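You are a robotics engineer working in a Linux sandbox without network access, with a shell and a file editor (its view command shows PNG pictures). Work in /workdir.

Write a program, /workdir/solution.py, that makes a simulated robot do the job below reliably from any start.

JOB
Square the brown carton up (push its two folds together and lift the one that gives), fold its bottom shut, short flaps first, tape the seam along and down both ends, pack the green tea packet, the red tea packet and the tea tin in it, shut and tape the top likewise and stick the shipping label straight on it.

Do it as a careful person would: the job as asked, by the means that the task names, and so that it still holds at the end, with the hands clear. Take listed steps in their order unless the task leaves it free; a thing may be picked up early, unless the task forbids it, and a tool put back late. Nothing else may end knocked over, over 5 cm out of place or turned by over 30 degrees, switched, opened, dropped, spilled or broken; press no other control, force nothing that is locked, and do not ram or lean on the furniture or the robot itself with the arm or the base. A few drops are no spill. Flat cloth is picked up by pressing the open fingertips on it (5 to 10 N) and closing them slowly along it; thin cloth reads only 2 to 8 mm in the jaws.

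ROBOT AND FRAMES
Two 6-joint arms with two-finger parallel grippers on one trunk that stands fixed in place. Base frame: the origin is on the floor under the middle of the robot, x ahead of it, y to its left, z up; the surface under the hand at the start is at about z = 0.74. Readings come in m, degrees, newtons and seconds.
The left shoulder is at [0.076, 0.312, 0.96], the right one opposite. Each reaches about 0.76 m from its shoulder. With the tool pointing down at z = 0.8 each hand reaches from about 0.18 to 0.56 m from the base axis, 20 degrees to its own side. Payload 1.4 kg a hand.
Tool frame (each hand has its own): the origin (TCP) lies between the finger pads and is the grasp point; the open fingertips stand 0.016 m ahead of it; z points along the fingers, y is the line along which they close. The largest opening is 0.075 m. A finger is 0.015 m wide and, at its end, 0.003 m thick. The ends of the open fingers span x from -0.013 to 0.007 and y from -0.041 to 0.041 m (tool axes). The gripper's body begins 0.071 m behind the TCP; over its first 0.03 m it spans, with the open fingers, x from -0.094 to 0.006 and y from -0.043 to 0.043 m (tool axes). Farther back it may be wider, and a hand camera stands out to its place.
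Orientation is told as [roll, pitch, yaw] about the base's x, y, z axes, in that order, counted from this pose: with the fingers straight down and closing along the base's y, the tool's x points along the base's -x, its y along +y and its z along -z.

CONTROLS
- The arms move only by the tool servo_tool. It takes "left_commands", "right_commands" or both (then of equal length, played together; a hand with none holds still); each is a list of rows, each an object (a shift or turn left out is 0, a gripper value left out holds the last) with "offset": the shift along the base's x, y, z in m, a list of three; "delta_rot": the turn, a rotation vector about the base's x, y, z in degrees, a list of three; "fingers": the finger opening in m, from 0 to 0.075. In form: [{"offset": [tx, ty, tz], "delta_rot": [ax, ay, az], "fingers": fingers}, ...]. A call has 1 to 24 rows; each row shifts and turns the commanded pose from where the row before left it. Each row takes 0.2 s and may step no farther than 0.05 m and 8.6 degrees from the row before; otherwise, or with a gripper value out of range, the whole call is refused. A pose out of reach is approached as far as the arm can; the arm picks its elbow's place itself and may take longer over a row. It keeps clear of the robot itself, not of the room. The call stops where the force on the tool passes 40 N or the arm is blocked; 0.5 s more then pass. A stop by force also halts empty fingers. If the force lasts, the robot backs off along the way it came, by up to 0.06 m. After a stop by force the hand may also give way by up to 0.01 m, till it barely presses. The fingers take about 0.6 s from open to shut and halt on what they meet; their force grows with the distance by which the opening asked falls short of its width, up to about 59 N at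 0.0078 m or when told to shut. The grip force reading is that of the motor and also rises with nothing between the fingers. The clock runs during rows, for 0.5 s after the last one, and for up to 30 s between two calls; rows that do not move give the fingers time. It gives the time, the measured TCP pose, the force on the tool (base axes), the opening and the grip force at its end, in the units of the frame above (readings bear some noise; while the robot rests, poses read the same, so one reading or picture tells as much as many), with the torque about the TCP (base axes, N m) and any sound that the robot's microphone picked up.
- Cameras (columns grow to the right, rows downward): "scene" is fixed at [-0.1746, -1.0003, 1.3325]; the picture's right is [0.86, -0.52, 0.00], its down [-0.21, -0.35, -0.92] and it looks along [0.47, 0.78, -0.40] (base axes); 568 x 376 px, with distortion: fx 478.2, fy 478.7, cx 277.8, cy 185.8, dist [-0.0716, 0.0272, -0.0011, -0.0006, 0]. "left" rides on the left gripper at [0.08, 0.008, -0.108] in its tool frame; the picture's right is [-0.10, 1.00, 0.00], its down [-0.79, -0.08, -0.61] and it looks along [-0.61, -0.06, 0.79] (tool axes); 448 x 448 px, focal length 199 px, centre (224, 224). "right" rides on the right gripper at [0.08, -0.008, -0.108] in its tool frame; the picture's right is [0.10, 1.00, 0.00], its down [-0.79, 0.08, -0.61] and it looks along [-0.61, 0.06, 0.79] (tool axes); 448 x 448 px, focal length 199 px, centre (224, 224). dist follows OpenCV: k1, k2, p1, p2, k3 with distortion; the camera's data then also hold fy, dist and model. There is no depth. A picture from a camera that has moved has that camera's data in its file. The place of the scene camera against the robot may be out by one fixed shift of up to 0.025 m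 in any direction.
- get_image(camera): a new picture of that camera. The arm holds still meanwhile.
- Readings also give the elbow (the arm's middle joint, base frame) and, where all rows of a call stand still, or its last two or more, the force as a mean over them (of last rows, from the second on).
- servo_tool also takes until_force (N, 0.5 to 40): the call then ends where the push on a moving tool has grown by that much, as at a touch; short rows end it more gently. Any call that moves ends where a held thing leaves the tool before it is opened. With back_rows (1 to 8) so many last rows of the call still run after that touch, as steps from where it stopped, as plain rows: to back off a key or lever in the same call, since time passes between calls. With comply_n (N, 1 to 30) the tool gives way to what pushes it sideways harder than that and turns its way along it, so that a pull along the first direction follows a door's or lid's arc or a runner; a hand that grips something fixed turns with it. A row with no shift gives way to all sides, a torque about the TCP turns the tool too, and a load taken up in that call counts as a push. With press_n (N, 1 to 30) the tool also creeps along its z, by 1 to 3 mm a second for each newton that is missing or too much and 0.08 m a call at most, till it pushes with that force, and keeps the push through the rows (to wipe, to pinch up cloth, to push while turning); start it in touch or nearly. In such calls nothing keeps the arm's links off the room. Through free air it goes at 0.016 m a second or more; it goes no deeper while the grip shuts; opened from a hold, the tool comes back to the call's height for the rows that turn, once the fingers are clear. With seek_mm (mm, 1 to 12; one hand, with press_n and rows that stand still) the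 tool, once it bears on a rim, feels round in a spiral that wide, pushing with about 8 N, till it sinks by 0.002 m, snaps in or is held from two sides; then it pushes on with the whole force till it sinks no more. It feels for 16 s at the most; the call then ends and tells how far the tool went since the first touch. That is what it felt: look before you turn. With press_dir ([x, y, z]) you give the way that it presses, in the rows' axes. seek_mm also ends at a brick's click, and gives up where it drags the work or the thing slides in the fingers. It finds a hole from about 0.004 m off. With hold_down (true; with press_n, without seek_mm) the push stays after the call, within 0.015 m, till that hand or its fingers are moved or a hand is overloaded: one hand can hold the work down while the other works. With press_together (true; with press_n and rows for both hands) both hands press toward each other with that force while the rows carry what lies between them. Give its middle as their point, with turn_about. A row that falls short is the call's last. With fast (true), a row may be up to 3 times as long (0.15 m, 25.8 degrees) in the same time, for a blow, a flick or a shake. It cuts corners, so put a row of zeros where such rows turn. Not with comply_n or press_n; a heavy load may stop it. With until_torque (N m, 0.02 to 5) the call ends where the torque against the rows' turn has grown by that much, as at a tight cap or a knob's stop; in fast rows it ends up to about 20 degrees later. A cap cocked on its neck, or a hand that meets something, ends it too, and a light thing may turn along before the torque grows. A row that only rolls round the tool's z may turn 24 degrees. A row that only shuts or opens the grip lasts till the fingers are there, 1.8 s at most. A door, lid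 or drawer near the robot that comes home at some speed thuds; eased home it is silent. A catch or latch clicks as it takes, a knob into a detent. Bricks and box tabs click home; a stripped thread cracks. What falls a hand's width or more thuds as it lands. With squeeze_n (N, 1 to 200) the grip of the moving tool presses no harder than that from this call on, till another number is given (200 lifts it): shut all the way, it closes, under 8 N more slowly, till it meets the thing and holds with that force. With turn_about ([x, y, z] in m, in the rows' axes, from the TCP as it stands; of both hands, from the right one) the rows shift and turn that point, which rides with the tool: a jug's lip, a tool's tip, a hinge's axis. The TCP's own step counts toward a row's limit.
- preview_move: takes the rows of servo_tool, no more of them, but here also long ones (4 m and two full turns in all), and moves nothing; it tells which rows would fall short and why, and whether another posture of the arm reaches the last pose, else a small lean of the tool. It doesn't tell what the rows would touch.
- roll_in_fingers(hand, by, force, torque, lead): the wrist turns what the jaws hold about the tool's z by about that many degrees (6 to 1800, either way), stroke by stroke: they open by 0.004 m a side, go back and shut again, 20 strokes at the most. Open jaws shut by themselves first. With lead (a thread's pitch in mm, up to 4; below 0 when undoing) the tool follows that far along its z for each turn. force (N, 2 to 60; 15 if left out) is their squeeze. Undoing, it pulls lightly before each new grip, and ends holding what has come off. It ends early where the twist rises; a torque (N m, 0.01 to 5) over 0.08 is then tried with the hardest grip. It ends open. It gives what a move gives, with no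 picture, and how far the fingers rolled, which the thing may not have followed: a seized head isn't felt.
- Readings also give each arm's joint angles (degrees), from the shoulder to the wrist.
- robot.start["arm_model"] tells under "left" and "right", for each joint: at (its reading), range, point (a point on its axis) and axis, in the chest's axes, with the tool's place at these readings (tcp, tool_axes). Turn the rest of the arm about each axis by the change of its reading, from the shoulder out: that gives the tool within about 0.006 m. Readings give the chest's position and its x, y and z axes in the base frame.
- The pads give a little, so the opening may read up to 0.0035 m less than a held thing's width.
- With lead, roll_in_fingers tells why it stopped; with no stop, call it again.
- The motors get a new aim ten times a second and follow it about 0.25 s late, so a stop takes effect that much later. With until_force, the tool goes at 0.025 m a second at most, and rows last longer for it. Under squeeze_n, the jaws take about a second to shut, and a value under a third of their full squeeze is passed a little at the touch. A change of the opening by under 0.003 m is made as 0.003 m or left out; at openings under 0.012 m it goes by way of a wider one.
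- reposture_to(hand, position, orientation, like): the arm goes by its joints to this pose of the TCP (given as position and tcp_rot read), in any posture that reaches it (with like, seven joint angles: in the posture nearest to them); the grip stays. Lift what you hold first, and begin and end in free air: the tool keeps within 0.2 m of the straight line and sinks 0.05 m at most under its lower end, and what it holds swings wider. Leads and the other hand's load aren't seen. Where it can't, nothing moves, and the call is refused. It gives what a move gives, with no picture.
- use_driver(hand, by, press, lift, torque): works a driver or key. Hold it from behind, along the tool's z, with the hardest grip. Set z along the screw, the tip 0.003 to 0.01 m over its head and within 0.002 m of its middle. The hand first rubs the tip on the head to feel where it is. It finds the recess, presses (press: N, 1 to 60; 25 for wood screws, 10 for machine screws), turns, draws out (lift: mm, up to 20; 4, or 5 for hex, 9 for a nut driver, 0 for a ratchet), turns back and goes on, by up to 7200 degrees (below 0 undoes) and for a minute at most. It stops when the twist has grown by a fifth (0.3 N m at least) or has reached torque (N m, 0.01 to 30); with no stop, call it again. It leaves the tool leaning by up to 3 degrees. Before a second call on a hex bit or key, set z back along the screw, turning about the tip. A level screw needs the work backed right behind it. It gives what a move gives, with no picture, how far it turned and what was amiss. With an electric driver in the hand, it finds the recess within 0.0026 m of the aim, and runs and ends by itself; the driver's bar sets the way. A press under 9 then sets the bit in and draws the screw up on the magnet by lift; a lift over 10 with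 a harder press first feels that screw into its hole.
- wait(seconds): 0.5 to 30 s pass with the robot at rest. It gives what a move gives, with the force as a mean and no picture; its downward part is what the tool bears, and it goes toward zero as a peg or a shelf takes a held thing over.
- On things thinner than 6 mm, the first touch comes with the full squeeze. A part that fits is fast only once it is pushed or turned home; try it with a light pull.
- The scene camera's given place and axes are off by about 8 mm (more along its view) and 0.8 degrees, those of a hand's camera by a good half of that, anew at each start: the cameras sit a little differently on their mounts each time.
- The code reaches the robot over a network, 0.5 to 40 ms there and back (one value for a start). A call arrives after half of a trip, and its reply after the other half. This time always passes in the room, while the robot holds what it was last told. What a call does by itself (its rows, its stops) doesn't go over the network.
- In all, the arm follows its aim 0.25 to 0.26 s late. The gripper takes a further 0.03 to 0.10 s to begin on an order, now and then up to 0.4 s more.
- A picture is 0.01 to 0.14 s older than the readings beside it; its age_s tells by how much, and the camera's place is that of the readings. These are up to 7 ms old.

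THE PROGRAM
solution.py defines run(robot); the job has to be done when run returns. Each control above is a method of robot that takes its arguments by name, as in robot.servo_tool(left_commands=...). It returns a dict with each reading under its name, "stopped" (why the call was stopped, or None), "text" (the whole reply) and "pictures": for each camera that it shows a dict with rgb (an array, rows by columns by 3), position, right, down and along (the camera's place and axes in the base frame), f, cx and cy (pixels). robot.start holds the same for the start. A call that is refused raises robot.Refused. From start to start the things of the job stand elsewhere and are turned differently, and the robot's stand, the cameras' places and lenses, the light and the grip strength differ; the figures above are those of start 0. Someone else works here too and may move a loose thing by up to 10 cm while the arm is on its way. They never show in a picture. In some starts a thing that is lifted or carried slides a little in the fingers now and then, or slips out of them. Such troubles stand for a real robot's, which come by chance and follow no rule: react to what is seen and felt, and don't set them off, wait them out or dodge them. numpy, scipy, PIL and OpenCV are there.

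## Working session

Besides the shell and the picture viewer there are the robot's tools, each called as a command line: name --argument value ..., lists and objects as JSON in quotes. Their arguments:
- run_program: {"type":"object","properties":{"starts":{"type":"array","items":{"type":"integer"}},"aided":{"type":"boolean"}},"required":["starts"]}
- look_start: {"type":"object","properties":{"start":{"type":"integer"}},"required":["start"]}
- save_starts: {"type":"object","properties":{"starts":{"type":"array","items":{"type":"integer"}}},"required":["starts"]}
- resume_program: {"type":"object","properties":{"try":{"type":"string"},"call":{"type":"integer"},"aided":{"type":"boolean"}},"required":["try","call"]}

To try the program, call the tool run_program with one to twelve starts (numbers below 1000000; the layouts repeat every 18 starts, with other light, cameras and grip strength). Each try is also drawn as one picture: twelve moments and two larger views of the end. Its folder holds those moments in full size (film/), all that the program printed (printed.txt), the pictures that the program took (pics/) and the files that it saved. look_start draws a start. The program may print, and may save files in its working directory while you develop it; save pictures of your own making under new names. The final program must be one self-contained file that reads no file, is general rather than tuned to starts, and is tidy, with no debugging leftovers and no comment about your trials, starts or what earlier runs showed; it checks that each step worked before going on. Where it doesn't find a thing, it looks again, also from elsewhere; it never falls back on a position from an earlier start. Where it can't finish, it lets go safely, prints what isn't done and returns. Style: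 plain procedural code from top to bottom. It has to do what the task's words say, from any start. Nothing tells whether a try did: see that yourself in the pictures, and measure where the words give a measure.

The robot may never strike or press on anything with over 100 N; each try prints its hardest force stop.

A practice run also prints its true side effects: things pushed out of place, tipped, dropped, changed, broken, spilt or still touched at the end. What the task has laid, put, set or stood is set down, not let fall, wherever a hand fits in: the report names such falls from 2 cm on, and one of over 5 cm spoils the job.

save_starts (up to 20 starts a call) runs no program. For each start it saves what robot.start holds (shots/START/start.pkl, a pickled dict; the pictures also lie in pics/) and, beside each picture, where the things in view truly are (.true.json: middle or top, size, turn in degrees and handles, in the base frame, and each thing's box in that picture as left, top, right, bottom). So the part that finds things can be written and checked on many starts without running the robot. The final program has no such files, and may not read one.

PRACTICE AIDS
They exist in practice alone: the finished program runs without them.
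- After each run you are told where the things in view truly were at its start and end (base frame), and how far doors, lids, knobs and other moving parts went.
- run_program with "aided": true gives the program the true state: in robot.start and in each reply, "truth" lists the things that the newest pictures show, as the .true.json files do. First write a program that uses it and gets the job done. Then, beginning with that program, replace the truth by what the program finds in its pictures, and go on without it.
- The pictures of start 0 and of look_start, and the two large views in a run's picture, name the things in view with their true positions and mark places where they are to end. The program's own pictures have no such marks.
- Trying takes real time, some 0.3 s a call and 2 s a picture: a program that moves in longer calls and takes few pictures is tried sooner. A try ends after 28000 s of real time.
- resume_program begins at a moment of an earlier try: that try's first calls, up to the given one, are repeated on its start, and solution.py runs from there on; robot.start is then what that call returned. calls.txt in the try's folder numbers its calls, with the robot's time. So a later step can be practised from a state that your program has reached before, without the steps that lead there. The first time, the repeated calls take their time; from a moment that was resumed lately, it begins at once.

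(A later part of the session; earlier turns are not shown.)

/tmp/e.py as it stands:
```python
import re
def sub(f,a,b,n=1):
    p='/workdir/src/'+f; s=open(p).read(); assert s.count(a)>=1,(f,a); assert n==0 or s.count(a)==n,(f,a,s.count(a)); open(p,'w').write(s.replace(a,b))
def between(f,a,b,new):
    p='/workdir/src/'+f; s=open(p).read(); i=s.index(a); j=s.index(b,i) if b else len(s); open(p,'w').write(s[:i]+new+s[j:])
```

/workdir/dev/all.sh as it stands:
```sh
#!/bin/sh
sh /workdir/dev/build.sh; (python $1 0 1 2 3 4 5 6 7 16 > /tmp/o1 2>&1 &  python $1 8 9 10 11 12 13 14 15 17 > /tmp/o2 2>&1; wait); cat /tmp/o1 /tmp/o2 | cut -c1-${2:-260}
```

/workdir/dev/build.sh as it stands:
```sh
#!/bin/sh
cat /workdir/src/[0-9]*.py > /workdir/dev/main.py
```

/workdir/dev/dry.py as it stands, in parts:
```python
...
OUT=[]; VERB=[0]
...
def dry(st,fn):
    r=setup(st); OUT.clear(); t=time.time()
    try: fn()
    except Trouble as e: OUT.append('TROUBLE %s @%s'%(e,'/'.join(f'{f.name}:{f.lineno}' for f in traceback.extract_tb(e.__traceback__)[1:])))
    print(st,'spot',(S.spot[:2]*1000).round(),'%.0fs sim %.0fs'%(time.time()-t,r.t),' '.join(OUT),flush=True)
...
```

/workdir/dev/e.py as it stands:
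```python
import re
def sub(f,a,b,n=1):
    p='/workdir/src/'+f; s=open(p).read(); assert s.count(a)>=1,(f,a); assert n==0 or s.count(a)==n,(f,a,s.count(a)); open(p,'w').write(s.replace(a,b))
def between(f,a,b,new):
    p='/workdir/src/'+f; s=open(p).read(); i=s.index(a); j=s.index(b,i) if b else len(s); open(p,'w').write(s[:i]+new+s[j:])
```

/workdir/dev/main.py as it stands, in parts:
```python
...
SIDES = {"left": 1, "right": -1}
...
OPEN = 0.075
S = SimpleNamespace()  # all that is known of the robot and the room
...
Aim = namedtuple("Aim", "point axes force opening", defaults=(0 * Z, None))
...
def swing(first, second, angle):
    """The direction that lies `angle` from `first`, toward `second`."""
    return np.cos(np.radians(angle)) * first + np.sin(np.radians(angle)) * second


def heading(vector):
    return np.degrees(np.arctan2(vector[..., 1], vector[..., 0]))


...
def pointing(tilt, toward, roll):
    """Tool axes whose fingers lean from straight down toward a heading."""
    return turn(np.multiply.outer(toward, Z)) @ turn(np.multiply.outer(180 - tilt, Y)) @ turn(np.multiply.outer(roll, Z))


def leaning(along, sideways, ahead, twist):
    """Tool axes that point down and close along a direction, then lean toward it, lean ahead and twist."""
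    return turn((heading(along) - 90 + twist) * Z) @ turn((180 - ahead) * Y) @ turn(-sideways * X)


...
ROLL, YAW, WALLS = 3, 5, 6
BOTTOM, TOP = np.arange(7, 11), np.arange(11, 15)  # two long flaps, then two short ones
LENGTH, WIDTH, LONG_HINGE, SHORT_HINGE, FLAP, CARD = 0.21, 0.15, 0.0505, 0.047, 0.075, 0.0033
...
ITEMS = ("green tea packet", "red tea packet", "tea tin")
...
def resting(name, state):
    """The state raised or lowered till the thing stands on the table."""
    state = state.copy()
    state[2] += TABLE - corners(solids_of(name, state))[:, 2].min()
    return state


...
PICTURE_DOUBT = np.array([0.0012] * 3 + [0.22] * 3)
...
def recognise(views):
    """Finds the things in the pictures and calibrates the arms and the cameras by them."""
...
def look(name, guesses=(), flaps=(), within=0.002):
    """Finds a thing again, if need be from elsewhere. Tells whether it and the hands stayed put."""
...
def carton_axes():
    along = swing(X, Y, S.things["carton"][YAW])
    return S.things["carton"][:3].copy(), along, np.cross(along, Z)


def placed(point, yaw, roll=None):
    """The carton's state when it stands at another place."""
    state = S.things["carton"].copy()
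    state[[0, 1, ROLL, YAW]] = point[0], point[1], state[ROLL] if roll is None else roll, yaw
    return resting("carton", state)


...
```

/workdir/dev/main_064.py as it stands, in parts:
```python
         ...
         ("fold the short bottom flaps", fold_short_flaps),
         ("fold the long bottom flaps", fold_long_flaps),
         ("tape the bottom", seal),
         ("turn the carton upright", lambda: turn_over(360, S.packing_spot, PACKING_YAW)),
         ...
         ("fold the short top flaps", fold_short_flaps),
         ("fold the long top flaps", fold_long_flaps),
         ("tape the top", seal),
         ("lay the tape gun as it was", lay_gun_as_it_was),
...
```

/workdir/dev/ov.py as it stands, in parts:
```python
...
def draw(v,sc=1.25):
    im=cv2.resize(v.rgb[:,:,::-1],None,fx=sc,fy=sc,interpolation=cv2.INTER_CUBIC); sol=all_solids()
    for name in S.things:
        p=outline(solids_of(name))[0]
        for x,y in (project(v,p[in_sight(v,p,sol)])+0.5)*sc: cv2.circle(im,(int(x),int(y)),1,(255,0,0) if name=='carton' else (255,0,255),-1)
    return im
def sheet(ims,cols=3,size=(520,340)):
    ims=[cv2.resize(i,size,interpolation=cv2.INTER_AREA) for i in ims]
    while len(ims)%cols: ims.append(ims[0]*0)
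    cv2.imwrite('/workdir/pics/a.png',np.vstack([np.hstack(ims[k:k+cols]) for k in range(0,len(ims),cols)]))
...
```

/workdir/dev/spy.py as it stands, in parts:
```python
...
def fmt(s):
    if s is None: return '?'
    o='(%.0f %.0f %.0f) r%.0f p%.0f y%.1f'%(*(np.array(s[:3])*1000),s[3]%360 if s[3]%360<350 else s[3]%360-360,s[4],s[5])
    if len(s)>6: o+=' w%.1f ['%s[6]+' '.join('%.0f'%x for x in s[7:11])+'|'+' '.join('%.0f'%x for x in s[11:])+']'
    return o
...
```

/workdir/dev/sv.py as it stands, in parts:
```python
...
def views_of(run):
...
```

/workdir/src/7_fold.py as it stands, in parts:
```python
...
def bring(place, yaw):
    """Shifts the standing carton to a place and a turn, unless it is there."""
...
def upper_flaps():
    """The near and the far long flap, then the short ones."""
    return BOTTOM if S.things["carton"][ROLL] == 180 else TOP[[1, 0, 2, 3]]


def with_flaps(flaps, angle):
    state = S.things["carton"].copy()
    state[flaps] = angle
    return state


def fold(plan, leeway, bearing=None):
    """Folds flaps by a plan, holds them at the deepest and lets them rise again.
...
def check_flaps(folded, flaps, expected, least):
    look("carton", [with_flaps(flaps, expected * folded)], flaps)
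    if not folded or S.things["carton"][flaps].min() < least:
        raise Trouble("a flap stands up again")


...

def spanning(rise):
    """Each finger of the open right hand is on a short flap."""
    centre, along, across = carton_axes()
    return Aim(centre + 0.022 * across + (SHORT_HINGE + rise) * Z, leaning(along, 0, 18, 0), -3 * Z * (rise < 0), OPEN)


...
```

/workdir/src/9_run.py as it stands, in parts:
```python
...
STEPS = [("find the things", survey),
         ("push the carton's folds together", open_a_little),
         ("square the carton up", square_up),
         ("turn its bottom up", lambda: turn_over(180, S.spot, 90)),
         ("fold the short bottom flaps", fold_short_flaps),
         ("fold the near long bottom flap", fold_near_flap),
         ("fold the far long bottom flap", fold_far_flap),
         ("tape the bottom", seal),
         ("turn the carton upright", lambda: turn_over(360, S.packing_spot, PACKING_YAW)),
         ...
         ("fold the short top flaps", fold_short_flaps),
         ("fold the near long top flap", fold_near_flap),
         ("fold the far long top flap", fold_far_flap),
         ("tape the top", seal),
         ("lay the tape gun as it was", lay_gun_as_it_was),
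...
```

```bash
cd /workdir && cat > /tmp/ed.py <<'EOF'
import sys; sys.path.insert(0,'/workdir/dev')
from e import *
between('7_fold.py','def spanning(',None,'''def spanning(ahead, rise, push=0):
    """Each finger of the open right hand is on a short flap, or both are on the near long flap."""
    centre, along, across = carton_axes()
    return Aim(centre + ahead * across + (SHORT_HINGE + rise) * Z, leaning(along, 0, 18, 0), -push * Z, OPEN)


def on_edge(hand, angle, rise=0, back=0):
    """The side of the shut fingers bears down on a long flap's edge, so that the carton keeps its stand.

    Drawn back, their tips are on the flap's face, out of the other flap's way."""
    (centre, along, across), side = carton_axes(), SIDES[hand]
    edge = centre + LONG_HINGE * Z + side * (0.078 * along - (WIDTH + CARD) / 2 * across) + (FLAP - back) * swing(Z, side * across, angle)
    force = np.interp(angle, [0, 15, 35], [1, 2, 0]) * side * across - (np.interp(angle, [25, 66], [9, 5.5]) + 70 * back) * Z
    axes = pointing(76 + 4 * side, heading(across) - 40 * side, 0)
    return Aim(edge + rise * Z + axes @ [-0.008, 0, 0.016 * (back == 0)], axes, force * (rise == 0), 0)


def fold_long_flaps():
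    """Folds the near long flap while the right hand keeps the short ones down, which would block it; then the far one.

    In between, the right hand holds the near flap while the left one steps back from its edge."""
    def moment(near, far, short, left, right):
        return dict(left=left, right=right, carton=with_flaps(upper_flaps(), [near, far, short, short]))

    def angles(first):
        return np.linspace(first, 91, int(91 - first) // 10 + 2)

    def plan():
        near, far = S.things["carton"][upper_flaps()[:2]]
        ahead, holding, stepped_back = 0.022 * (far < 15), spanning(-0.022, 0.005, 8), on_edge("left", 91, 0, 0.02)
        above = spanning(ahead, 0.12)
        down = spanning(ahead, -0.005, 3) if far < 15 else above
        change = ([(on_edge("left", 91), right) for right in (spanning(ahead, 0.025 if far < 15 else 0.1), spanning(-0.022, 0.025), holding)]
                  + [(left, holding) for left in (on_edge("left", 91, 0.012), on_edge("left", 91, 0.012, 0.02), stepped_back)]
                  + [(stepped_back, right) for right in (spanning(-0.022, 0.12), on_edge("right", far, 0.04), on_edge("right", far, 0.005))])
        return ([moment(near, far, 80, on_edge("left", near, 0.04), above),
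                 moment(near, far, 80, on_edge("left", near, 0.012), spanning(ahead, 0.035) if far < 15 else above),
                 moment(near, far, 90, on_edge("left", near, 0.003), down)]
                + [moment(angle, far, 90, on_edge("left", angle), down) for angle in angles(near)]
                + [moment(91, far, 90, *hands) for hands in change]
                + [moment(91, angle, 90, stepped_back, on_edge("right", angle)) for angle in angles(far)]
                + [moment(angle, angle, 88, on_edge("left", angle, rise, 0.02), on_edge("right", angle, rise))
                   for angle, rise in ((70, 0.003), (53, 0.008), (53, 0.05))])

    if S.attempt:
        look("carton", flaps=upper_flaps()[:2])
        bring(S.spot, 90)
    check_flaps(fold(plan, dict.fromkeys(SIDES, [12 * X, 3 * Y]), Z), upper_flaps()[:2], 53, 45)
    S.things["carton"][upper_flaps()[2:]] = 88


''')
sub('9_run.py','''         ("fold the near long bottom flap", fold_near_flap),
         ("fold the far long bottom flap", fold_far_flap),
''','''         ("fold the long bottom flaps", fold_long_flaps),
''')
sub('9_run.py','''         ("fold the near long top flap", fold_near_flap),
         ("fold the far long top flap", fold_far_flap),
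''','''         ("fold the long top flaps", fold_long_flaps),
''')
EOF
python /tmp/ed.py; cat > dev/d2.py <<'EOF'
import sys; sys.path.insert(0,'/workdir/dev')
from dry import *
import os
A,B=map(int,os.environ.get('K','1,99').split(','))
def f():
    if A>2: S.things['carton'][WALLS]=90; S.things['carton']=placed(S.spot if A<8 else S.packing_spot,90 if A<8 else 100,90 if A==3 else 180 if A<8 else 360)
    if A>4: S.things['carton'][BOTTOM[2:]]=88
    if A>5: S.things['carton'][BOTTOM[:2]]=53 if A==6 else 90
    if A==7: S.things['carton'][YAW]=122
    if A>10:
        for n in ITEMS: S.things[n][:2]=S.spot[:2]
    if A>11: S.things['carton'][TOP[2:]]=88
    if A>12: S.things['carton'][TOP[:2]]=53 if A==13 else 90
    if A>13: S.things["carton"][YAW]=122; S.things["carton"][:2]=S.taping_spot[:2]
    if os.environ.get('RETRY'): S.things['carton'][BOTTOM[:2]]=53,35
    S.things['carton']=resting('carton',S.things['carton'])
    for k,(n,s) in enumerate(STEPS):
        if A<=k<=B: OUT.append('#%d'%k); s()
for st in map(int,sys.argv[1:]): dry(st,f)
EOF
K=5,5 sh dev/all.sh dev/d2.py 300 | sh dev/f.sh;  RETRY=1 K=5,5 python dev/d2.py 0 4 7 | sh dev/f.sh
```

```text
0 spot [420. -96.]
1 spot [ 420. -197.]
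2 spot [420. -93.]
3 spot [ 420. -186.]
4 spot [ 480. -297.] #5 fold:c6{}
5 spot [ 420. -103.]
6 spot [ 420. -246.]
7 spot [ 370. -141.]
16 spot [414. -97.]
8 spot [ 420. -103.]
9 spot [ 425. -229.]
10 spot [ 412. -166.]
11 spot [ 424. -148.]
12 spot [ 420. -195.]
13 spot [ 382. -191.]
14 spot [ 439. -161.]
15 spot [ 420. -143.]
17 spot [ 419. -111.]
0 spot [420. -96.]
4 spot [ 480. -297.]
7 spot [ 370. -141.]
```

```bash
cd /workdir && python - <<'EOF'
import sys; sys.path.insert(0,'/workdir/dev')
from e import *
sub('7_fold.py','(on_edge("left", 91, 0.012), on_edge("left", 91, 0.012, 0.02), stepped_back)','(on_edge("left", 91, 0.017), on_edge("left", 91, 0.017, 0.02), stepped_back)')
EOF
sh dev/build.sh
```

```text
(no output)
```

resume_program --try "064_start48" --call 220 --aided true

```text
start 48: the program ran to its end; ended at 1327 s after 674 calls; force stops 0; side effects: none; picture: runs/067_start48/film.png
truly, at the start (base frame, m): brown carton middle [0.446, -0.209, 0.742], turned -84.0 degrees; tea packet middle [0.32, 0.141, 0.768], turned -86.0 degrees; brown carton inside top [0.401, -0.213, 0.818], turned -84.0 degrees; tea packet middle [0.33, -0.021, 0.768], turned -86.0 degrees; tea tin middle [0.325, 0.06, 0.768], turned -86.0 degrees; shipping label middle [0.495, 0.07, 0.823], turned -86.0 degrees; parts board middle [0.425, 0.066, 0.744], turned -86.0 degrees; label feeder middle [0.521, 0.072, 0.785], turned -86.0 degrees; brown carton left bottom flap middle [0.358, -0.187, 0.748], turned to 0.0 degrees (shut 90.0, open 0.0); brown carton front bottom flap middle [0.357, -0.218, 0.742], turned to 0.0 degrees (shut 90.0, open 0.0); tea towel middle [0.429, 0.296, 0.768], its own corners [[0.437, 0.395, 0.749], [0.537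, 0.352, 0.745], [0.493, 0.296, 0.775], [0.313, 0.304, 0.745]], 17% lying open; brown carton left wall middle [0.442, -0.179, 0.748], turned to 2.0 degrees (shut 90.0, open 0.0); washing tub middle [0.446, 0.315, 0.77], turned -90.0 degrees; brown carton back bottom flap middle [0.373, -0.367, 0.751], turned to 0.0 degrees (shut 90.0, open 0.0); brown carton left top flap middle [0.527, -0.17, 0.748], turned to 0.0 degrees (shut 90.0, open 0.0); brown carton right bottom flap middle [0.38, -0.396, 0.744], turned to -0.0 degrees (shut 90.0, open 0.0)
truly, at the end (base frame, m): brown carton middle [0.497, -0.191, 0.792], turned -57.0 degrees; shipping label middle [0.459, -0.222, 0.845], turned -147.0 degrees; brown carton back top flap middle [0.403, -0.258, 0.843], turned to 90.1 degrees (shut 90.0, open 0.0); brown carton right top flap middle [0.47, -0.293, 0.839], turned to 89.8 degrees (shut 90.0, open 0.0); brown carton back wall middle [0.37, -0.278, 0.792], turned to 91.9 degrees (shut 90.0, open 0.0); brown carton left top flap middle [0.398, -0.177, 0.839], turned to 89.8 degrees (shut 90.0, open 0.0); brown carton front top flap middle [0.465, -0.212, 0.843], turned to 90.0 degrees (shut 90.0, open 0.0); tea towel middle [0.429, 0.296, 0.768], its own corners [[0.437, 0.395, 0.749], [0.537, 0.352, 0.745], [0.493, 0.296, 0.775], [0.313, 0.304, 0.745]], 17% lying open; brown carton right wall middle [0.491, -0.325, 0.792], turned to 88.1 degrees (shut 90.0, open 0.0); washing tub middle [0.446, 0.315, 0.77], turned -90.0 degrees; brown carton left wall middle [0.376, -0.145, 0.792], turned to 88.1 degrees (shut 90.0, open 0.0); red tape gun middle [0.447, -0.594, 0.777], turned -2.0 degrees; parts board middle [0.455, -0.599, 0.744], turned -90.0 degrees
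truly, parts that move: brown carton left bottom flap turns from 90 (shut) to 0 (open) degrees: 0 at the start, 0 to 101.1 on the way, 89.7 at the end; brown carton front bottom flap turns from 90 (shut) to 0 (open) degrees: 0 at the start, 0 to 90.6 on the way, 90 at the end; brown carton left wall turns from 90 (shut) to 0 (open) degrees: 2 at the start, 2 to 89 on the way, 88.1 at the end; brown carton back bottom flap turns from 90 (shut) to 0 (open) degrees: 0 at the start, -2.3 to 90.3 on the way, 90 at the end; brown carton left top flap turns from 90 (shut) to 0 (open) degrees: 0 at the start, -3.5 to 131 on the way, 89.8 at the end; brown carton right bottom flap turns from 90 (shut) to 0 (open) degrees: -0 at the start, -0 to 101.7 on the way, 89.7 at the end; brown carton right wall turns from 90 (shut) to 0 (open) degrees: 89 at the start, 87.4 to 89 on the way, 88.1 at the end; brown carton back wall turns from 90 (shut) to 0 (open) degrees: 91 at the start, 91 to 92.6 on the way, 91.9 at the end
```

```bash
cd /workdir; cat dev/nt.sh; sh dev/nt.sh 067_start48 'step|PRINT|taped|HEARD|STOP|SHORT|LAG|swung|let go|adapt|grip' 120
```

```text
#!/bin/sh
# nt.sh run pattern [n] [keep flaps]: notes from the first match on
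awk "/$2/{f=1} f" /workdir/runs/$1/notes.txt | grep -v "HEARD rip$" | sed 's/ p-\?0 / /g; s/  */ /g; s/^\(\[[0-9]*\) [0-9]*s\]/\1]/; s/ cpu[0-9]*//; s/look carton/L/; s/ h\[.*//' | if [ -z "$4" ]; then sed 's/\[[-0-9nan ]*|[-0-9nan ]*\]//g'; else cat; fi | cut -c1-160 | head -${3:-20}
[220] === step 5 fold the long bottom flaps
[226] L 0.6 slr 0.49 (424 -203 865) r180 y92.6 w89.2  TRUE (432 -204 866) r180 y92.4 w89.0 
[268] L 0.9 slr 0.44 (427 -201 865) r180 y93.7 w88.1  TRUE (433 -204 866) r180 y93.4 w87.5 
[269] === step 6 tape the bottom
[273] L 0.8 slr 0.47 (426 -203 865) r180 y93.5 w88.2  TRUE (433 -204 866) r180 y93.4 w87.5 
[279] L 0.6 slr 0.45 (426 -202 865) r180 y93.3 w87.6  TRUE (433 -203 866) r180 y93.4 w87.5 
[292] L 0.6 slr 0.43 (424 -232 865) r180 y123.5 w88.0  TRUE (430 -237 866) r180 y123.0 w87.9 
[295] look tape gun 4.3 sl 0.63 (581 -657 778) r0 y-7.5 TRUE (454 -595 777) y0.0 t0
[300] look tape gun 1.2 slr 0.57 (591 -643 778) r0 y1.1 TRUE (454 -595 777) y0.0 t0
[305] look tape gun 1.2 slr 0.70 (590 -645 779) r0 y0.6 TRUE (454 -595 777) y0.0 t0
[317] let go at (606 -591 779) r0 y25.6
[322] look tape gun 1.3 slr 0.52 (604 -589 779) r0 y26.2 TRUE (460 -606 777) y25.0 t0
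[328] look tape gun 0.9 slr 0.60 (603 -589 779) r0 y25.9 TRUE (460 -606 777) y25.0 t0
[346] L 0.8 slr 0.46 (422 -236 865) r180 y123.7 w88.8  TRUE (430 -236 866) r180 y123.0 w87.9 
[346] grip tape gun [186. 34. 66.] (506 -401 957) r80 p63 y-67.4 TRUE (512 -384 1109) y-63.0 t88
[385] HEARD snap
[395] look gun board 2.9 sr 0.80 (447 -598 742) r0 y-0.5 TRUE ?
[395] grip tape gun [175. 28. 74.] (586 -593 839) r1 p6 y26.3 TRUE (445 -611 851) y25.0 t5
[402] let go at (603 -589 779) r0 y25.9
[409] L 0.4 slr 0.37 (426 -236 865) r180 y124.8 w88.6  TRUE (433 -239 866) r180 y124.3 w88.1 
[409] taped 0.96
[409] taped 1.00
[409] taped 1.00
[410] === step 7 turn the carton upright
[414] L 0.4 slr 0.33 (425 -237 865) r180 y124.0 w88.9  TRUE (433 -239 866) r180 y124.3 w88.1 
[421] L 0.5 slr 0.36 (426 -238 865) r180 y124.7 w88.6  TRUE (433 -239 866) r180 y124.3 w88.1 
[428] swung (419 -287 861) r280 p-1 y101.1 w88.1 
[435] L 0.5 slr 0.49 (422 -281 818) r270 y101.0 w88.0  TRUE (429 -284 818) r270 y100.6 w88.1 
[441] L 0.6 slr 0.46 (421 -281 818) r270 y101.1 w87.9  TRUE (429 -284 818) r270 y100.6 w88.1 
[446] swung (412 -286 829) r22 p-3 y99.3 w88.1 
[453] L 0.5 slr 0.47 (417 -285 792) r0 y98.8 w86.8  TRUE (424 -285 792) r-0 y98.9 w88.1 
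[457] L 0.5 slr 0.47 (417 -284 792) r0 y98.9 w86.6  TRUE (424 -285 792) r-0 y98.9 w88.1 
[458] === step 8 pack the green tea packet
[462] L 0.5 slr 0.47 (417 -284 792) r0 y98.9 w86.7  TRUE (424 -285 792) r-0 y98.9 w88.1 
[465] look green tea packet 3.8 sr 0.64 (312 142 748) r0 y0.1 TRUE (321 141 768) y-86.0 t0
[470] look green tea packet 0.6 slr 0.74 (313 143 747) r0 y4.1 TRUE (321 141 768) y-86.0 t0
[485] look tea board 0.8 slr 0.59 (418 68 741) r0 y3.8 TRUE ?
[492] let go at (340 -113 740) r0 y-10.0
[499] look green tea packet 0.6 sr 0.65 (340 -108 741) r0 y-10.1 TRUE (348 -110 760) y-100.0 t0
[511] L 0.6 sr 0.48 (418 -292 792) r0 y98.6 w87.1  TRUE (425 -293 792) r-0 y99.0 w88.1 
[526] let go at (390 -347 747) r345 y-81.4
[530] look green tea packet 1.2 sr 0.31 (402 -361 748) r0 y-79.4 TRUE (411 -345 767) y-175.0 t0
[531] === step 9 pack the red tea packet
[534] L 0.6 sr 0.46 (418 -294 792) r0 y98.3 w87.4  TRUE (427 -294 792) r-0 y98.7 w88.1 
[536] look red tea packet 3.4 s 0.60 (322 -19 747) r0 y1.0 TRUE (331 -21 768) y-86.0 t0
[540] look red tea packet 0.7 sr 0.63 (323 -19 748) r0 y4.6 TRUE (331 -21 768) y-86.0 t0
[555] L 0.8 sr 0.53 (419 -293 792) r0 y98.3 w87.3  TRUE (427 -294 792) r-0 y98.7 w88.1 
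[571] let go at (447 -237 747) r345 y98.3
[575] look red tea packet 1.2 sr 0.59 (446 -237 748) r0 y102.9 TRUE (452 -240 767) y13.0 t0
[576] === step 10 pack the tea tin
[579] L 0.6 sr 0.47 (419 -290 792) r0 y98.3 w87.3  TRUE (425 -292 792) r-0 y98.1 w88.1 
[582] look tea tin 2.7 sr 0.62 (318 61 747) r0 y6.7 TRUE (326 60 768) y-86.0 t0
[586] look tea tin 1.1 sr 0.71 (319 62 746) r0 y6.7 TRUE (326 60 768) y-86.0 t0
[596] adapt 12.3
[601] L 0.7 sr 0.49 (417 -292 792) r0 y98.2 w87.1  TRUE (425 -292 792) r-0 y98.1 w88.1 
[615] LAG [ 0. 0.9 0.7 1.9 -0.3 0.1] q [ 2. 38. 97. 59. 123. -100.] T [0.09, -0.28, 0.06] F [-1.9, 0.5, 8.5]
[619] let go at (371 -225 747) r15 y98.2
[623] look tea tin 1.1 sr 0.52 (387 -219 746) r0 y98.2 TRUE (397 -224 768) y-31.0 t0
[624] === step 11 fold the short top flaps
[630] L 0.6 slr 0.48 (415 -294 792) r0 y98.1 w87.4  TRUE (425 -292 792) r0 y98.1 w88.1 
[650] L 0.5 slr 0.53 (419 -293 792) r0 y98.7 w87.8  TRUE (427 -295 792) r0 y98.8 w88.2 
[651] === step 12 fold the long top flaps
[657] L 0.4 slr 0.50 (419 -292 792) r0 y98.8 w88.1  TRUE (427 -295 792) r-0 y98.8 w88.2 
[701] L 0.8 slr 0.48 (420 -292 792) r0 y98.7 w87.7  TRUE (428 -295 792) r-0 y98.8 w88.1 
[702] === step 13 tape the top
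[706] L 0.7 slr 0.46 (419 -294 792) r0 y98.5 w87.1  TRUE (428 -295 792) r-0 y98.8 w88.1 
[712] L 0.6 slr 0.47 (420 -293 792) r0 y98.7 w87.7  TRUE (428 -295 792) r-0 y98.8 w88.1 
[725] L 0.6 slr 0.46 (423 -232 792) r0 y122.1 w87.1  TRUE (431 -234 792) r0 y121.9 w88.1 
[727] look tape gun 1.8 s 0.63 (601 -592 779) r0 y25.1 TRUE (458 -608 777) y24.0 t0
[732] look tape gun 1.0 sr 0.62 (600 -594 780) r0 y24.7 TRUE (458 -608 777) y24.0 t0
[746] L 0.6 slr 0.53 (422 -232 792) r0 y121.6 w87.1  TRUE (431 -234 792) r0 y121.9 w88.1 
[746] grip tape gun [185. 37. 60.] (498 -396 883) r79 p64 y-70.1 TRUE (507 -383 1034) y-65.0 t87
[786] HEARD snap
[796] look gun board 2.3 sr 0.85 (446 -597 742) r0 y-0.4 TRUE ?
[796] grip tape gun [178. 27. 68.] (586 -592 841) r0 p6 y26.5 TRUE (446 -611 854) y25.0 t6
[803] let go at (600 -594 780) r0 y24.7
[810] L 0.5 slr 0.48 (426 -235 792) r0 y122.7 w87.1  TRUE (434 -236 792) r-0 y122.5 w88.1 
[810] taped 0.98
[810] taped 1.00
[810] taped 1.00
[811] === step 14 lay the tape gun as it was
[817] look tape gun 0.7 slr 0.56 (597 -597 780) r0 y23.8 TRUE (455 -609 777) y23.0 t0
[829] let go at (581 -651 780) r0 y-1.2
[834] look tape gun 0.8 slr 0.57 (577 -646 780) r0 y-1.0 TRUE (447 -594 777) y-2.0 t0
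[835] === step 15 stick the label on
[838] look feeder 1.0 sl 0.61 (484 71 749) r0 y3.1 TRUE (496 71 823) y-86.0 t0
[842] look feeder 1.0 sl 0.62 (485 73 748) r0 y3.3 TRUE (496 71 823) y-86.0 t0
[859] L 0.7 slr 0.39 (425 -236 792) r0 y122.8 w86.6  TRUE (434 -236 792) r-0 y122.5 w88.1 
[868] let go at (450 -220 846) r0 y-57.2
[889] look label 0.7 sr 0.83 (450 -221 845) r0 y-57.2 TRUE (459 -222 845) y-147.0 t0
[890] === step 16 draw the hands back
[894] end (434 -235 792) r0 y122.7 w88.1 
```

View /workdir/runs/067_start48/film.png

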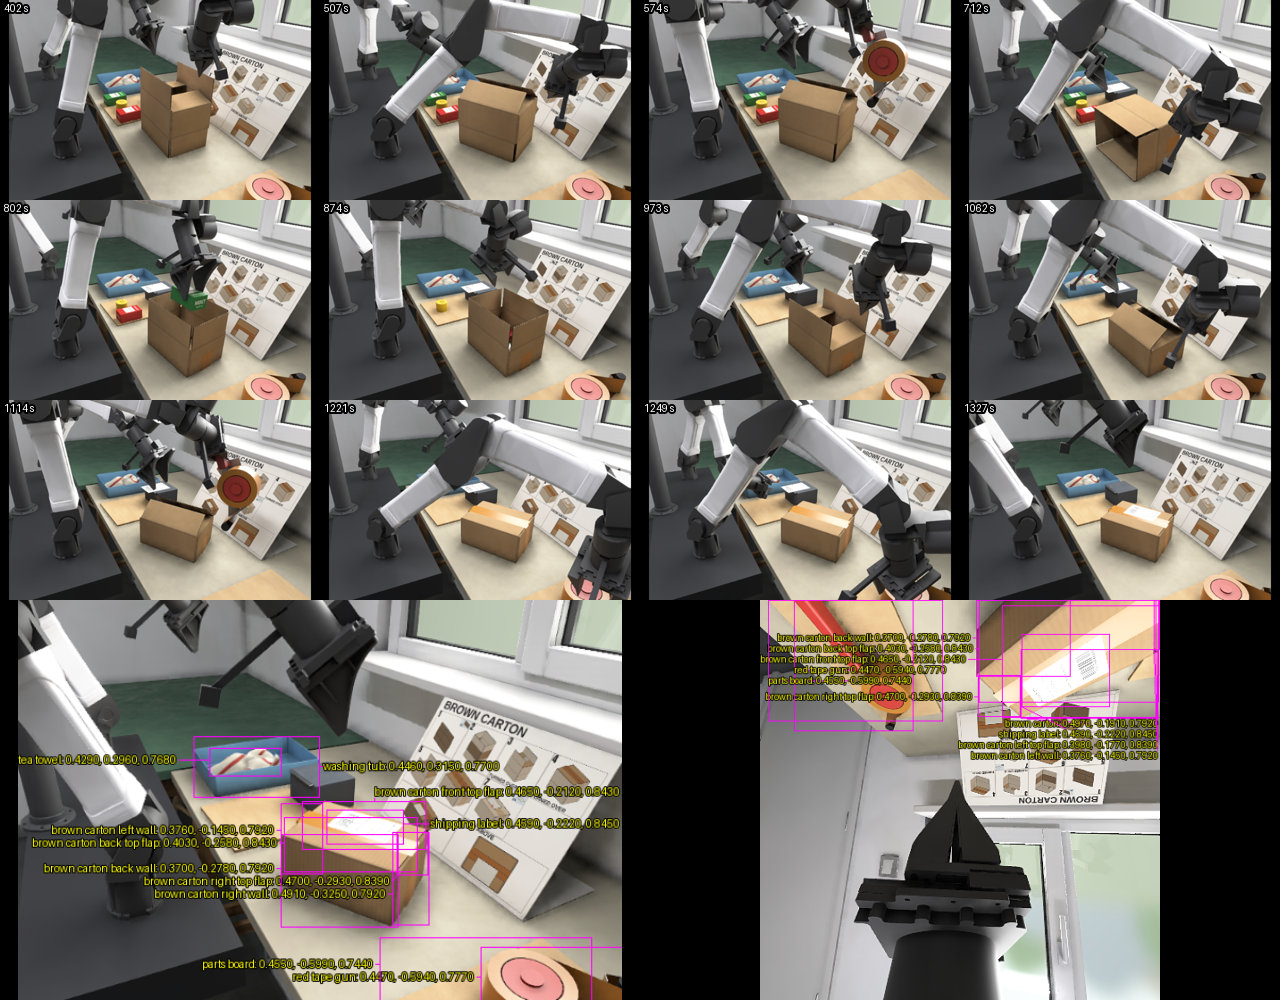

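```bash
cd /workdir && cp dev/main.py dev/main_067.py; cat src/5_survey.py; cat dev/sv.py; cut -c1-150 runs/064_start52/notes.txt
```

```text
# ---------------------------------------------------------------- the first look round

def begin(robot):
    S.robot, S.reply, S.heard, S.mount, S.taped = robot, robot.start, "", {}, False
    S.calibration, S.things, S.carried, S.taken_from, S.gun_shift = np.zeros(40), {}, {}, {}, np.zeros(6)
    S.far, S.unknown = 0.56, [box((0.17, -2, 0), (2, 2, TABLE + 0.13))]
    S.tool = {hand: (FINGERTIP, EYE) for hand in SIDES}
    S.load = {hand: np.zeros((0, 4)) for hand in SIDES}
    S.opening, S.push = dict.fromkeys(SIDES, OPEN), dict.fromkeys(SIDES, 0 * Z)
    S.sent, S.joints, S.bias, S.trend, S.aim = {}, {}, {}, {}, {}
    for hand in SIDES:
        resume_from_reading(hand)
        make_view(hand, robot.start["pictures"][hand])


# For each hand: the y of the spot to look at, and the joint angles to look from.
TOUR = {"right": [(-0.55, (-35, -15, 95, 65, 90, 0)), (-0.5, (5, 0, 90, 70, 60, 60)), (-0.3, (-20, -10, 100, 60, 110, -50)),
                  (-0.2, (30, 10, 80, 70, 70, 90)), (-0.1, (15, -15, 100, 55, 100, 0)), (-0.1, (40, 15, 85, 65, 80, -80))],
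        "left": [(0.1, (0, -10, 95, 65, 70, 0)), (0.0, (-35, 10, 85, 65, 100, 80)), (0.0, (-15, 15, 80, 70, 70, -70)),
                 (-0.15, (-60, 0, 95, 55, 115, -20)), (-0.2, (-45, 25, 70, 60, 90, 40))]}


def tour():
    views = [snap(hand) for hand in SIDES]
    for hand, stops in TOUR.items():
        park(OTHER[hand])
        for y, near in stops:
            views.append(glance(hand, np.array([0.44, y, TABLE]), 0.42, np.array(near)))
            if len(views) == 3:
                views.append(snap("scene"))
    park("left")
    return views + [snap("scene")]


def doubt_of(name, place, twist):
    """How far off a thing that stands on the table may be."""
    doubt = np.zeros(len(S.things[name]))
    doubt[[0, 1, YAW]] = place, place, twist * (name != "tea tin")
    return doubt


def discover(name, views):
    """Looks for a thing all over the table. Gives how well the pictures bear it out."""
    if name == "carton":
        S.things[name] = np.r_[0.47, -0.2, TABLE + 0.006, 90, 0, 90, 2, np.zeros(8)]
    else:
        S.things[name] = np.array([0.47, -0.2, GUN_HEIGHT if name == "tape gun" else BOARD_TOP, 0, 0, 0])
    search(views, name, np.array([0.3, 0.55]), {"tea tin": 0, "tape gun": 180, "feeder": 180}.get(name, 90))
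    return search(views, name, 0.012, 6) / len(views)


def recognise(views):
    """Finds the things in the pictures and calibrates the arms and the cameras by them."""
    S.calibration, S.information, S.things = np.zeros(40), np.diag(CALIBRATION_DOUBT ** -2), {}
    for view in views:
        place_camera(view)
    for hand in SIDES:
        calibrate_mount(hand, [view for view in views if view.camera == hand])
    unlearned = S.calibration.copy(), S.information.copy()
    for name in ("carton", "feeder") + ITEMS:
        if discover(name, [view for view in views if view.camera == "scene"]) < 0.8:
            del S.things[name]
    for slack in (0.015, 0.004, 0):
        for view in views:
            align(view, slack)
        S.calibration, S.information = unlearned
        found, _ = fit(views, {name: doubt_of(name, 0.05, 10) for name in S.things}, (6, 5, 4, 3, 3, 2), learn=True)
        if not slack:
            return found
        for view in views:
            view.error = np.zeros(6)
            place_camera(view)
        for name in ("carton", "feeder", "tape gun") + ITEMS:
            discover(name, views)
        for board, name, offset in (("tea board", "feeder", [-0.07, 0, 0]), ("gun board", "tape gun", [-0.14, 0.048, 0])):
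            state = S.things[name]
            S.things[board] = np.r_[(state[:3] + axes_of(state) @ offset)[:2], TABLE, state[3:]]
            search(views, board, 0.045, 12)


def lay_out():
    """Notes the free stretch of the table between the two boards, and the place to work at."""
    tea, gun = corners(solids_of("tea board")), corners(solids_of("gun board"))
    S.near, S.far = min(tea[:, 0].min(), gun[:, 0].min()), max(tea[:, 0].max(), gun[:, 0].max()) + 0.015
    S.right_end, S.left_end = gun[:, 1].max(), tea[:, 1].min()
    S.unknown = [box((S.near - 0.02, tea[:, 1].max() + 0.045, 0), (2, 2, TABLE + 0.065))]
    S.spot = np.array([max(min(0.42, S.far - 0.2), S.near + 0.075), S.left_end - 0.145, 0])
    S.taping_spot = np.minimum(S.spot, [1, max(-0.235, S.right_end + 0.17), 0])
    S.packing_spot = np.minimum(S.spot, [1, max(-0.285 + 0.65 * (S.spot[0] - 0.42), S.left_end - 0.25), 0])


def survey():
    found = recognise(tour())
    if min(found.values()) < 0.37:
        S.calibration, S.things = np.zeros(40), {}
        raise Trouble(f"the {min(found, key=found.get)} was not found")
    lay_out()


# ---------------------------------------------------------------- looking again

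def best_state(views, name, states, parts):
    """The state at which the pictures bear these parts of a thing out best."""
    others, scores = all_solids([name]) + ROBOT_BODY, []
    for state in states:
        solids = solids_of(name, state)
        blockers = others + [solid for k, solid in enumerate(solids) if k not in parts]
        scores.append(sum(evidence(view, features(view, [solids[k] for k in parts], blockers), state[:3], np.zeros((1, 6)), 3)[0]
                          for view in views))
    return states[int(np.argmax(scores))].copy()


def locate(views, name):
    """Finds a thing where it was thought to be, or farther off if it fits clearly better there."""
    before = S.things[name].copy()
    search(views, name, 0.13, 45 * (name != "tea tin"))
    far_score, far_state = search(views, name, 0.01, 4 * (name != "tea tin")), S.things[name]
    S.things[name] = before
    if search(views, name, 0.015, 5 * (name != "tea tin")) < far_score - 0.15:
        S.things[name] = far_state


def refine(views, name, guesses, flaps):
    """Fits a thing to the pictures, the carton with some of its flaps. Gives the share of edges found and the doubt left."""
    doubt, tried = doubt_of(name, 0.01, 3), []
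    for guess in guesses:
        S.things[name] = guess.copy()
        tried.append((search(views, name, np.array([0.05, 0.09]), 15), S.things[name]))
    if tried:
        S.things[name] = max(tried, key=lambda pair: pair[0])[1]
    locate(views, name)
    for flap in flaps:
        states = np.repeat([S.things[name]], 30, 0)
        states[:, flap] = np.linspace(-45, 100, 30)
        S.things[name] = best_state(views, name, states, [3 * ((flap - BOTTOM[0]) % 4) + 1 + (flap >= TOP[0])])
        doubt[flap] = 5
    doubt[2] = 0.002
    if name == "carton":
        doubt[WALLS] = 5
    found, unsure = fit(views, landmarks() | {name: doubt})
    if name == "carton":
        S.things[name] = resting(name, S.things[name])
    return found[name], unsure[name][:2].max()


def skewed(walls, share=0):
    """The carton's state at another angle of its walls. Its long walls take a share of the change."""
    state = S.things["carton"].copy()
    state[YAW] += share * (walls - state[WALLS]) * np.cos(np.radians(state[ROLL]))
    state[WALLS] = walls
    return resting("carton", state)


def measure(views, name, guesses, flaps):
    """Tells how unsure a thing's place stays. An untaped carton that fits badly may have been skewed."""
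    found, unsure = refine(views, name, guesses, flaps)
    if name == "carton" and found < 0.42 and S.things[name][WALLS] > 45 and S.things[name][BOTTOM[0]] < 75:
        found, unsure = refine(views, name, [S.things[name]] + [skewed(walls, 0.6) for walls in range(35, 105, 7)], flaps)
    return unsure if found > 0.3 else np.inf


def landmarks():
    return {name: doubt_of(name, 0.0007, 0.3) for name in S.things if name not in S.carried.values()}


def measure_grip(views, hand):
    """Fits a carried thing to the pictures, and notes how it lies in the fingers."""
    name = S.carried[hand]
    state, (_, tcp, tool) = S.things[name], arm(hand, read_joints(hand))
    shown = [(view, features(view, solids_of(name), all_solids([name]))) for view in views]
    spread = np.array([0.005, 0.002, 0.005, 2, 6, 2]) * np.kron(np.eye(2), tool)

    def score(moves, blur):
        unlikely = (np.linalg.solve(spread, moves.T) ** 2).sum(0)
        return sum(evidence(view, feature, tcp, moves, blur) for view, feature in shown) - 0.01 * unlikely

    slip = anneal(score, np.random.default_rng(0).normal(size=(1500, 6)) @ spread.T, np.array([0.001] * 3 + [0.5] * 3))[0]
    S.things[name] = state_of(tcp + slip[:3] + turn(slip[3:]) @ (state[:3] - tcp), turn(slip[3:]) @ axes_of(state))
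    found, _ = fit(views, landmarks() | {name: np.array([0.004] * 3 + [1.5] * 3)})
    if found[name] > 0.3:
        use(hand, (S.things[name][:3] - tcp) @ tool, tool.T @ axes_of(S.things[name]))
    S.things[name] = state_of(*where(hand))


def look(name, guesses=(), flaps=(), within=0.002):
    """Finds a thing again, if need be from elsewhere. Tells whether it and the hands stayed put."""
    before, points = S.things[name].copy(), corners(solids_of(name))
    wait(0.5)
    S.views = [snap(camera) for camera in ("scene", *SIDES) if camera == "scene" or camera in S.carried or in_field(camera, points)]
    if measure(S.views, name, guesses, flaps) < within:
        for hand in S.carried:
            if S.carried[hand] == "tape gun":
                measure_grip(S.views, hand)
        return np.linalg.norm(S.things[name][:2] - before[:2]) < 0.015 and abs(S.things[name][YAW] - before[YAW]) < 8
    for hand in sorted(set(SIDES) - set(S.carried), key=lambda hand: np.linalg.norm(FEET[hand] - before[:3])):
        S.things[name] = before.copy()
        S.views.append(glance(hand, points.mean(0), 0.35))
        if measure(S.views, name, guesses, flaps) < 1.5 * within:
            return False
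    S.things[name] = before
    raise Trouble(f"the {name} was not found")


def approach(plan, leeway, name="carton", tools=None, within=0.002):
    """Takes the hands to the first moment of a plan, and plans anew by a last look from there."""
    for attempt in range(4):
        moments = plan()
        turn_hands(moments, leeway, tools, [name] if name in GRIPPED else [])
        travel(moments[0])
        if look(name, within=within * (1 + attempt)):
            return plan()
    raise Trouble(f"the {name} does not stay where it is")


"""offline survey: sv.py run..."""
import pickle,sys,cv2,glob,json,os,time,numpy as np
sys.path.insert(0,'/workdir/dev')
import main as M
from main import *
import spy,ov
def truths(T,packets=None):
    o={}
    c=spy.true_carton(T)
    if c is not None: o['carton']=c[:2]
    if 'tea tin' in T: o['tea tin']=np.array(T['tea tin']['centre'][:2])
    if 'shipping label' in T: o['feeder']=np.array(T['shipping label']['centre'][:2])
    if 'red tape gun' in T and T['red tape gun'].get('handles'): o['tape gun']=np.array(T['red tape gun']['handles'][0][:2])
    return o
def errs(T):
    o=[]
    for n,p in truths(T).items():
        e=S.things[n][:2]-p
        if n=='tape gun': e=(S.things[n][:3]+axes_of(S.things[n])@[-0.228,0.036,0])[:2]-p
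        o.append('%s%s'%(n[:5],(e*1000).round().astype(int)))
    return ' '.join(o).replace('  ',' ')
def views_of(run):
    f=[f for f in glob.glob(f'/workdir/runs/{run}/state_*_1.pkl')][0]; D=pickle.load(open(f,'rb')); vars(S).clear(); vars(S).update(D['S'])
    done=dict(S.things),S.calibration.copy()
    pics=sorted(glob.glob(f'/workdir/runs/{run}/pics/*.png'),key=lambda f:int(os.path.basename(f).split('_')[0]))
    pics=[p for p in pics if int(os.path.basename(p).split('_')[0])>0]
    J={h:np.array([SIDES[h]*15,-25,105,60,90,0.]) for h in SIDES}; V=[]; S.calibration=np.zeros(40); ns=0
    for k,p in enumerate(pics):
        cam=os.path.basename(p)[:-4].split('_')[1]; d=json.load(open(p[:-3]+'json')); d['rgb']=cv2.imread(p)[:,:,::-1].copy()
        jj=dict(J)
        if cam!='scene':
            ax=Rotation.from_matrix(np.array([d[k] for k in("right","down","along")]).T).as_matrix(); pl,fr=S.mount[cam]
            last=jj[cam]=solve(cam,np.array(d['position'])-ax@fr.T@pl,ax@fr.T,NOMINAL)[0]
        elif ns==0: jj['right']=last
        S.reply={}
        for h in SIDES:
            _,t,a=arm(h,jj[h],NOMINAL); S.reply|={h+'_position':t,h+'_tcp_rot':Rotation.from_matrix(a*[-1,1,-1]).as_euler('xyz',degrees=True),h+'_finger_gap':0.075}
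        V.append(make_view(cam,d)); ns+=cam=='scene'
        if ns==2: break
    return V,D,done
if __name__=='__main__':
    for run in sys.argv[1:]:
        V,D,done=views_of(run); S.things,S.calibration=done; print(run,len(V),'was',errs(D['all']),flush=True)
        if os.environ.get('R'):
            t=time.time(); f=recognise(V); print('    now',errs(D['all']),' '.join('%.2f'%x for x in f.values()),'%.0fs'%(time.time()-t),'stray',' '.join('%.0f'%np.sqrt(np.mean((v.error/PICTURE_DOUBT)**2)) for v in V),flush=True)
            if os.environ['R']=='2': ov.sheet([ov.draw(v) for v in V],4,(400,260))
[0 0s] === step 0 find the things
[43 77s] PRINT Could not find the things: the carton was not found.
[86 180s] PRINT Could not find the things: the carton was not found.
[129 283s] PRINT Could not find the things: the carton was not found.
[129 283s] FAILED
[130 283s] end (399 -201 746) r90 p0 y93.4 w2.0 [nan 0 nan -0|nan 0 nan nan]
```

```bash
cd /workdir && ls runs/064_start52/pics | head -20 | tr '\n' ' '; ls runs/064_start52; cat > dev/sv2.py <<'EOF'
"""offline survey of a run without a state file"""
import sys; sys.path.insert(0,'/workdir/dev')
from sv import *
import shutil
run=sys.argv[1]
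src=glob.glob('/workdir/runs/064_start48/state_*_1.pkl')[0]; dst=f'/workdir/runs/{run}/state_9999.0_0_1.pkl'; shutil.copy(src,dst)
V,D,done=views_of(run); os.remove(dst)
f=recognise(V); print({k:round(v,2) for k,v in f.items()}); print(spy.fmt(S.things['carton']),'stray',' '.join('%.0f'%np.sqrt(np.mean((v.error/PICTURE_DOUBT)**2)) for v in V))
ov.sheet([ov.draw(v) for v in V],4,(400,300))
EOF
python dev/sv2.py 064_start52
```

```text
000_left.json 000_left.png 000_right.json 000_right.png 000_scene.json 000_scene.png 001_left.json 001_left.png 002_right.json 002_right.png 007_right.json 007_right.png 008_scene.json 008_scene.png 011_right.json 011_right.png 016_right.json 016_right.png 021_right.json 021_right.png calls.txt
film
film.png
log.txt
notes.txt
pics
printed.txt
solution.py
{'carton': np.float64(0.45), 'feeder': np.float64(0.68), 'red tea packet': np.float64(0.65), 'tape gun': np.float64(0.67), 'green tea packet': np.float64(0.73), 'tea tin': np.float64(0.6), 'tea board': np.float64(0.76), 'gun board': np.float64(0.81)}
(388 -203 746) r90 p0 y93.5 w2.0 [0 0 0 0|0 0 0 0] stray 1 0 0 0 0 1 1 1 0 1 1 1 0 1 0
```

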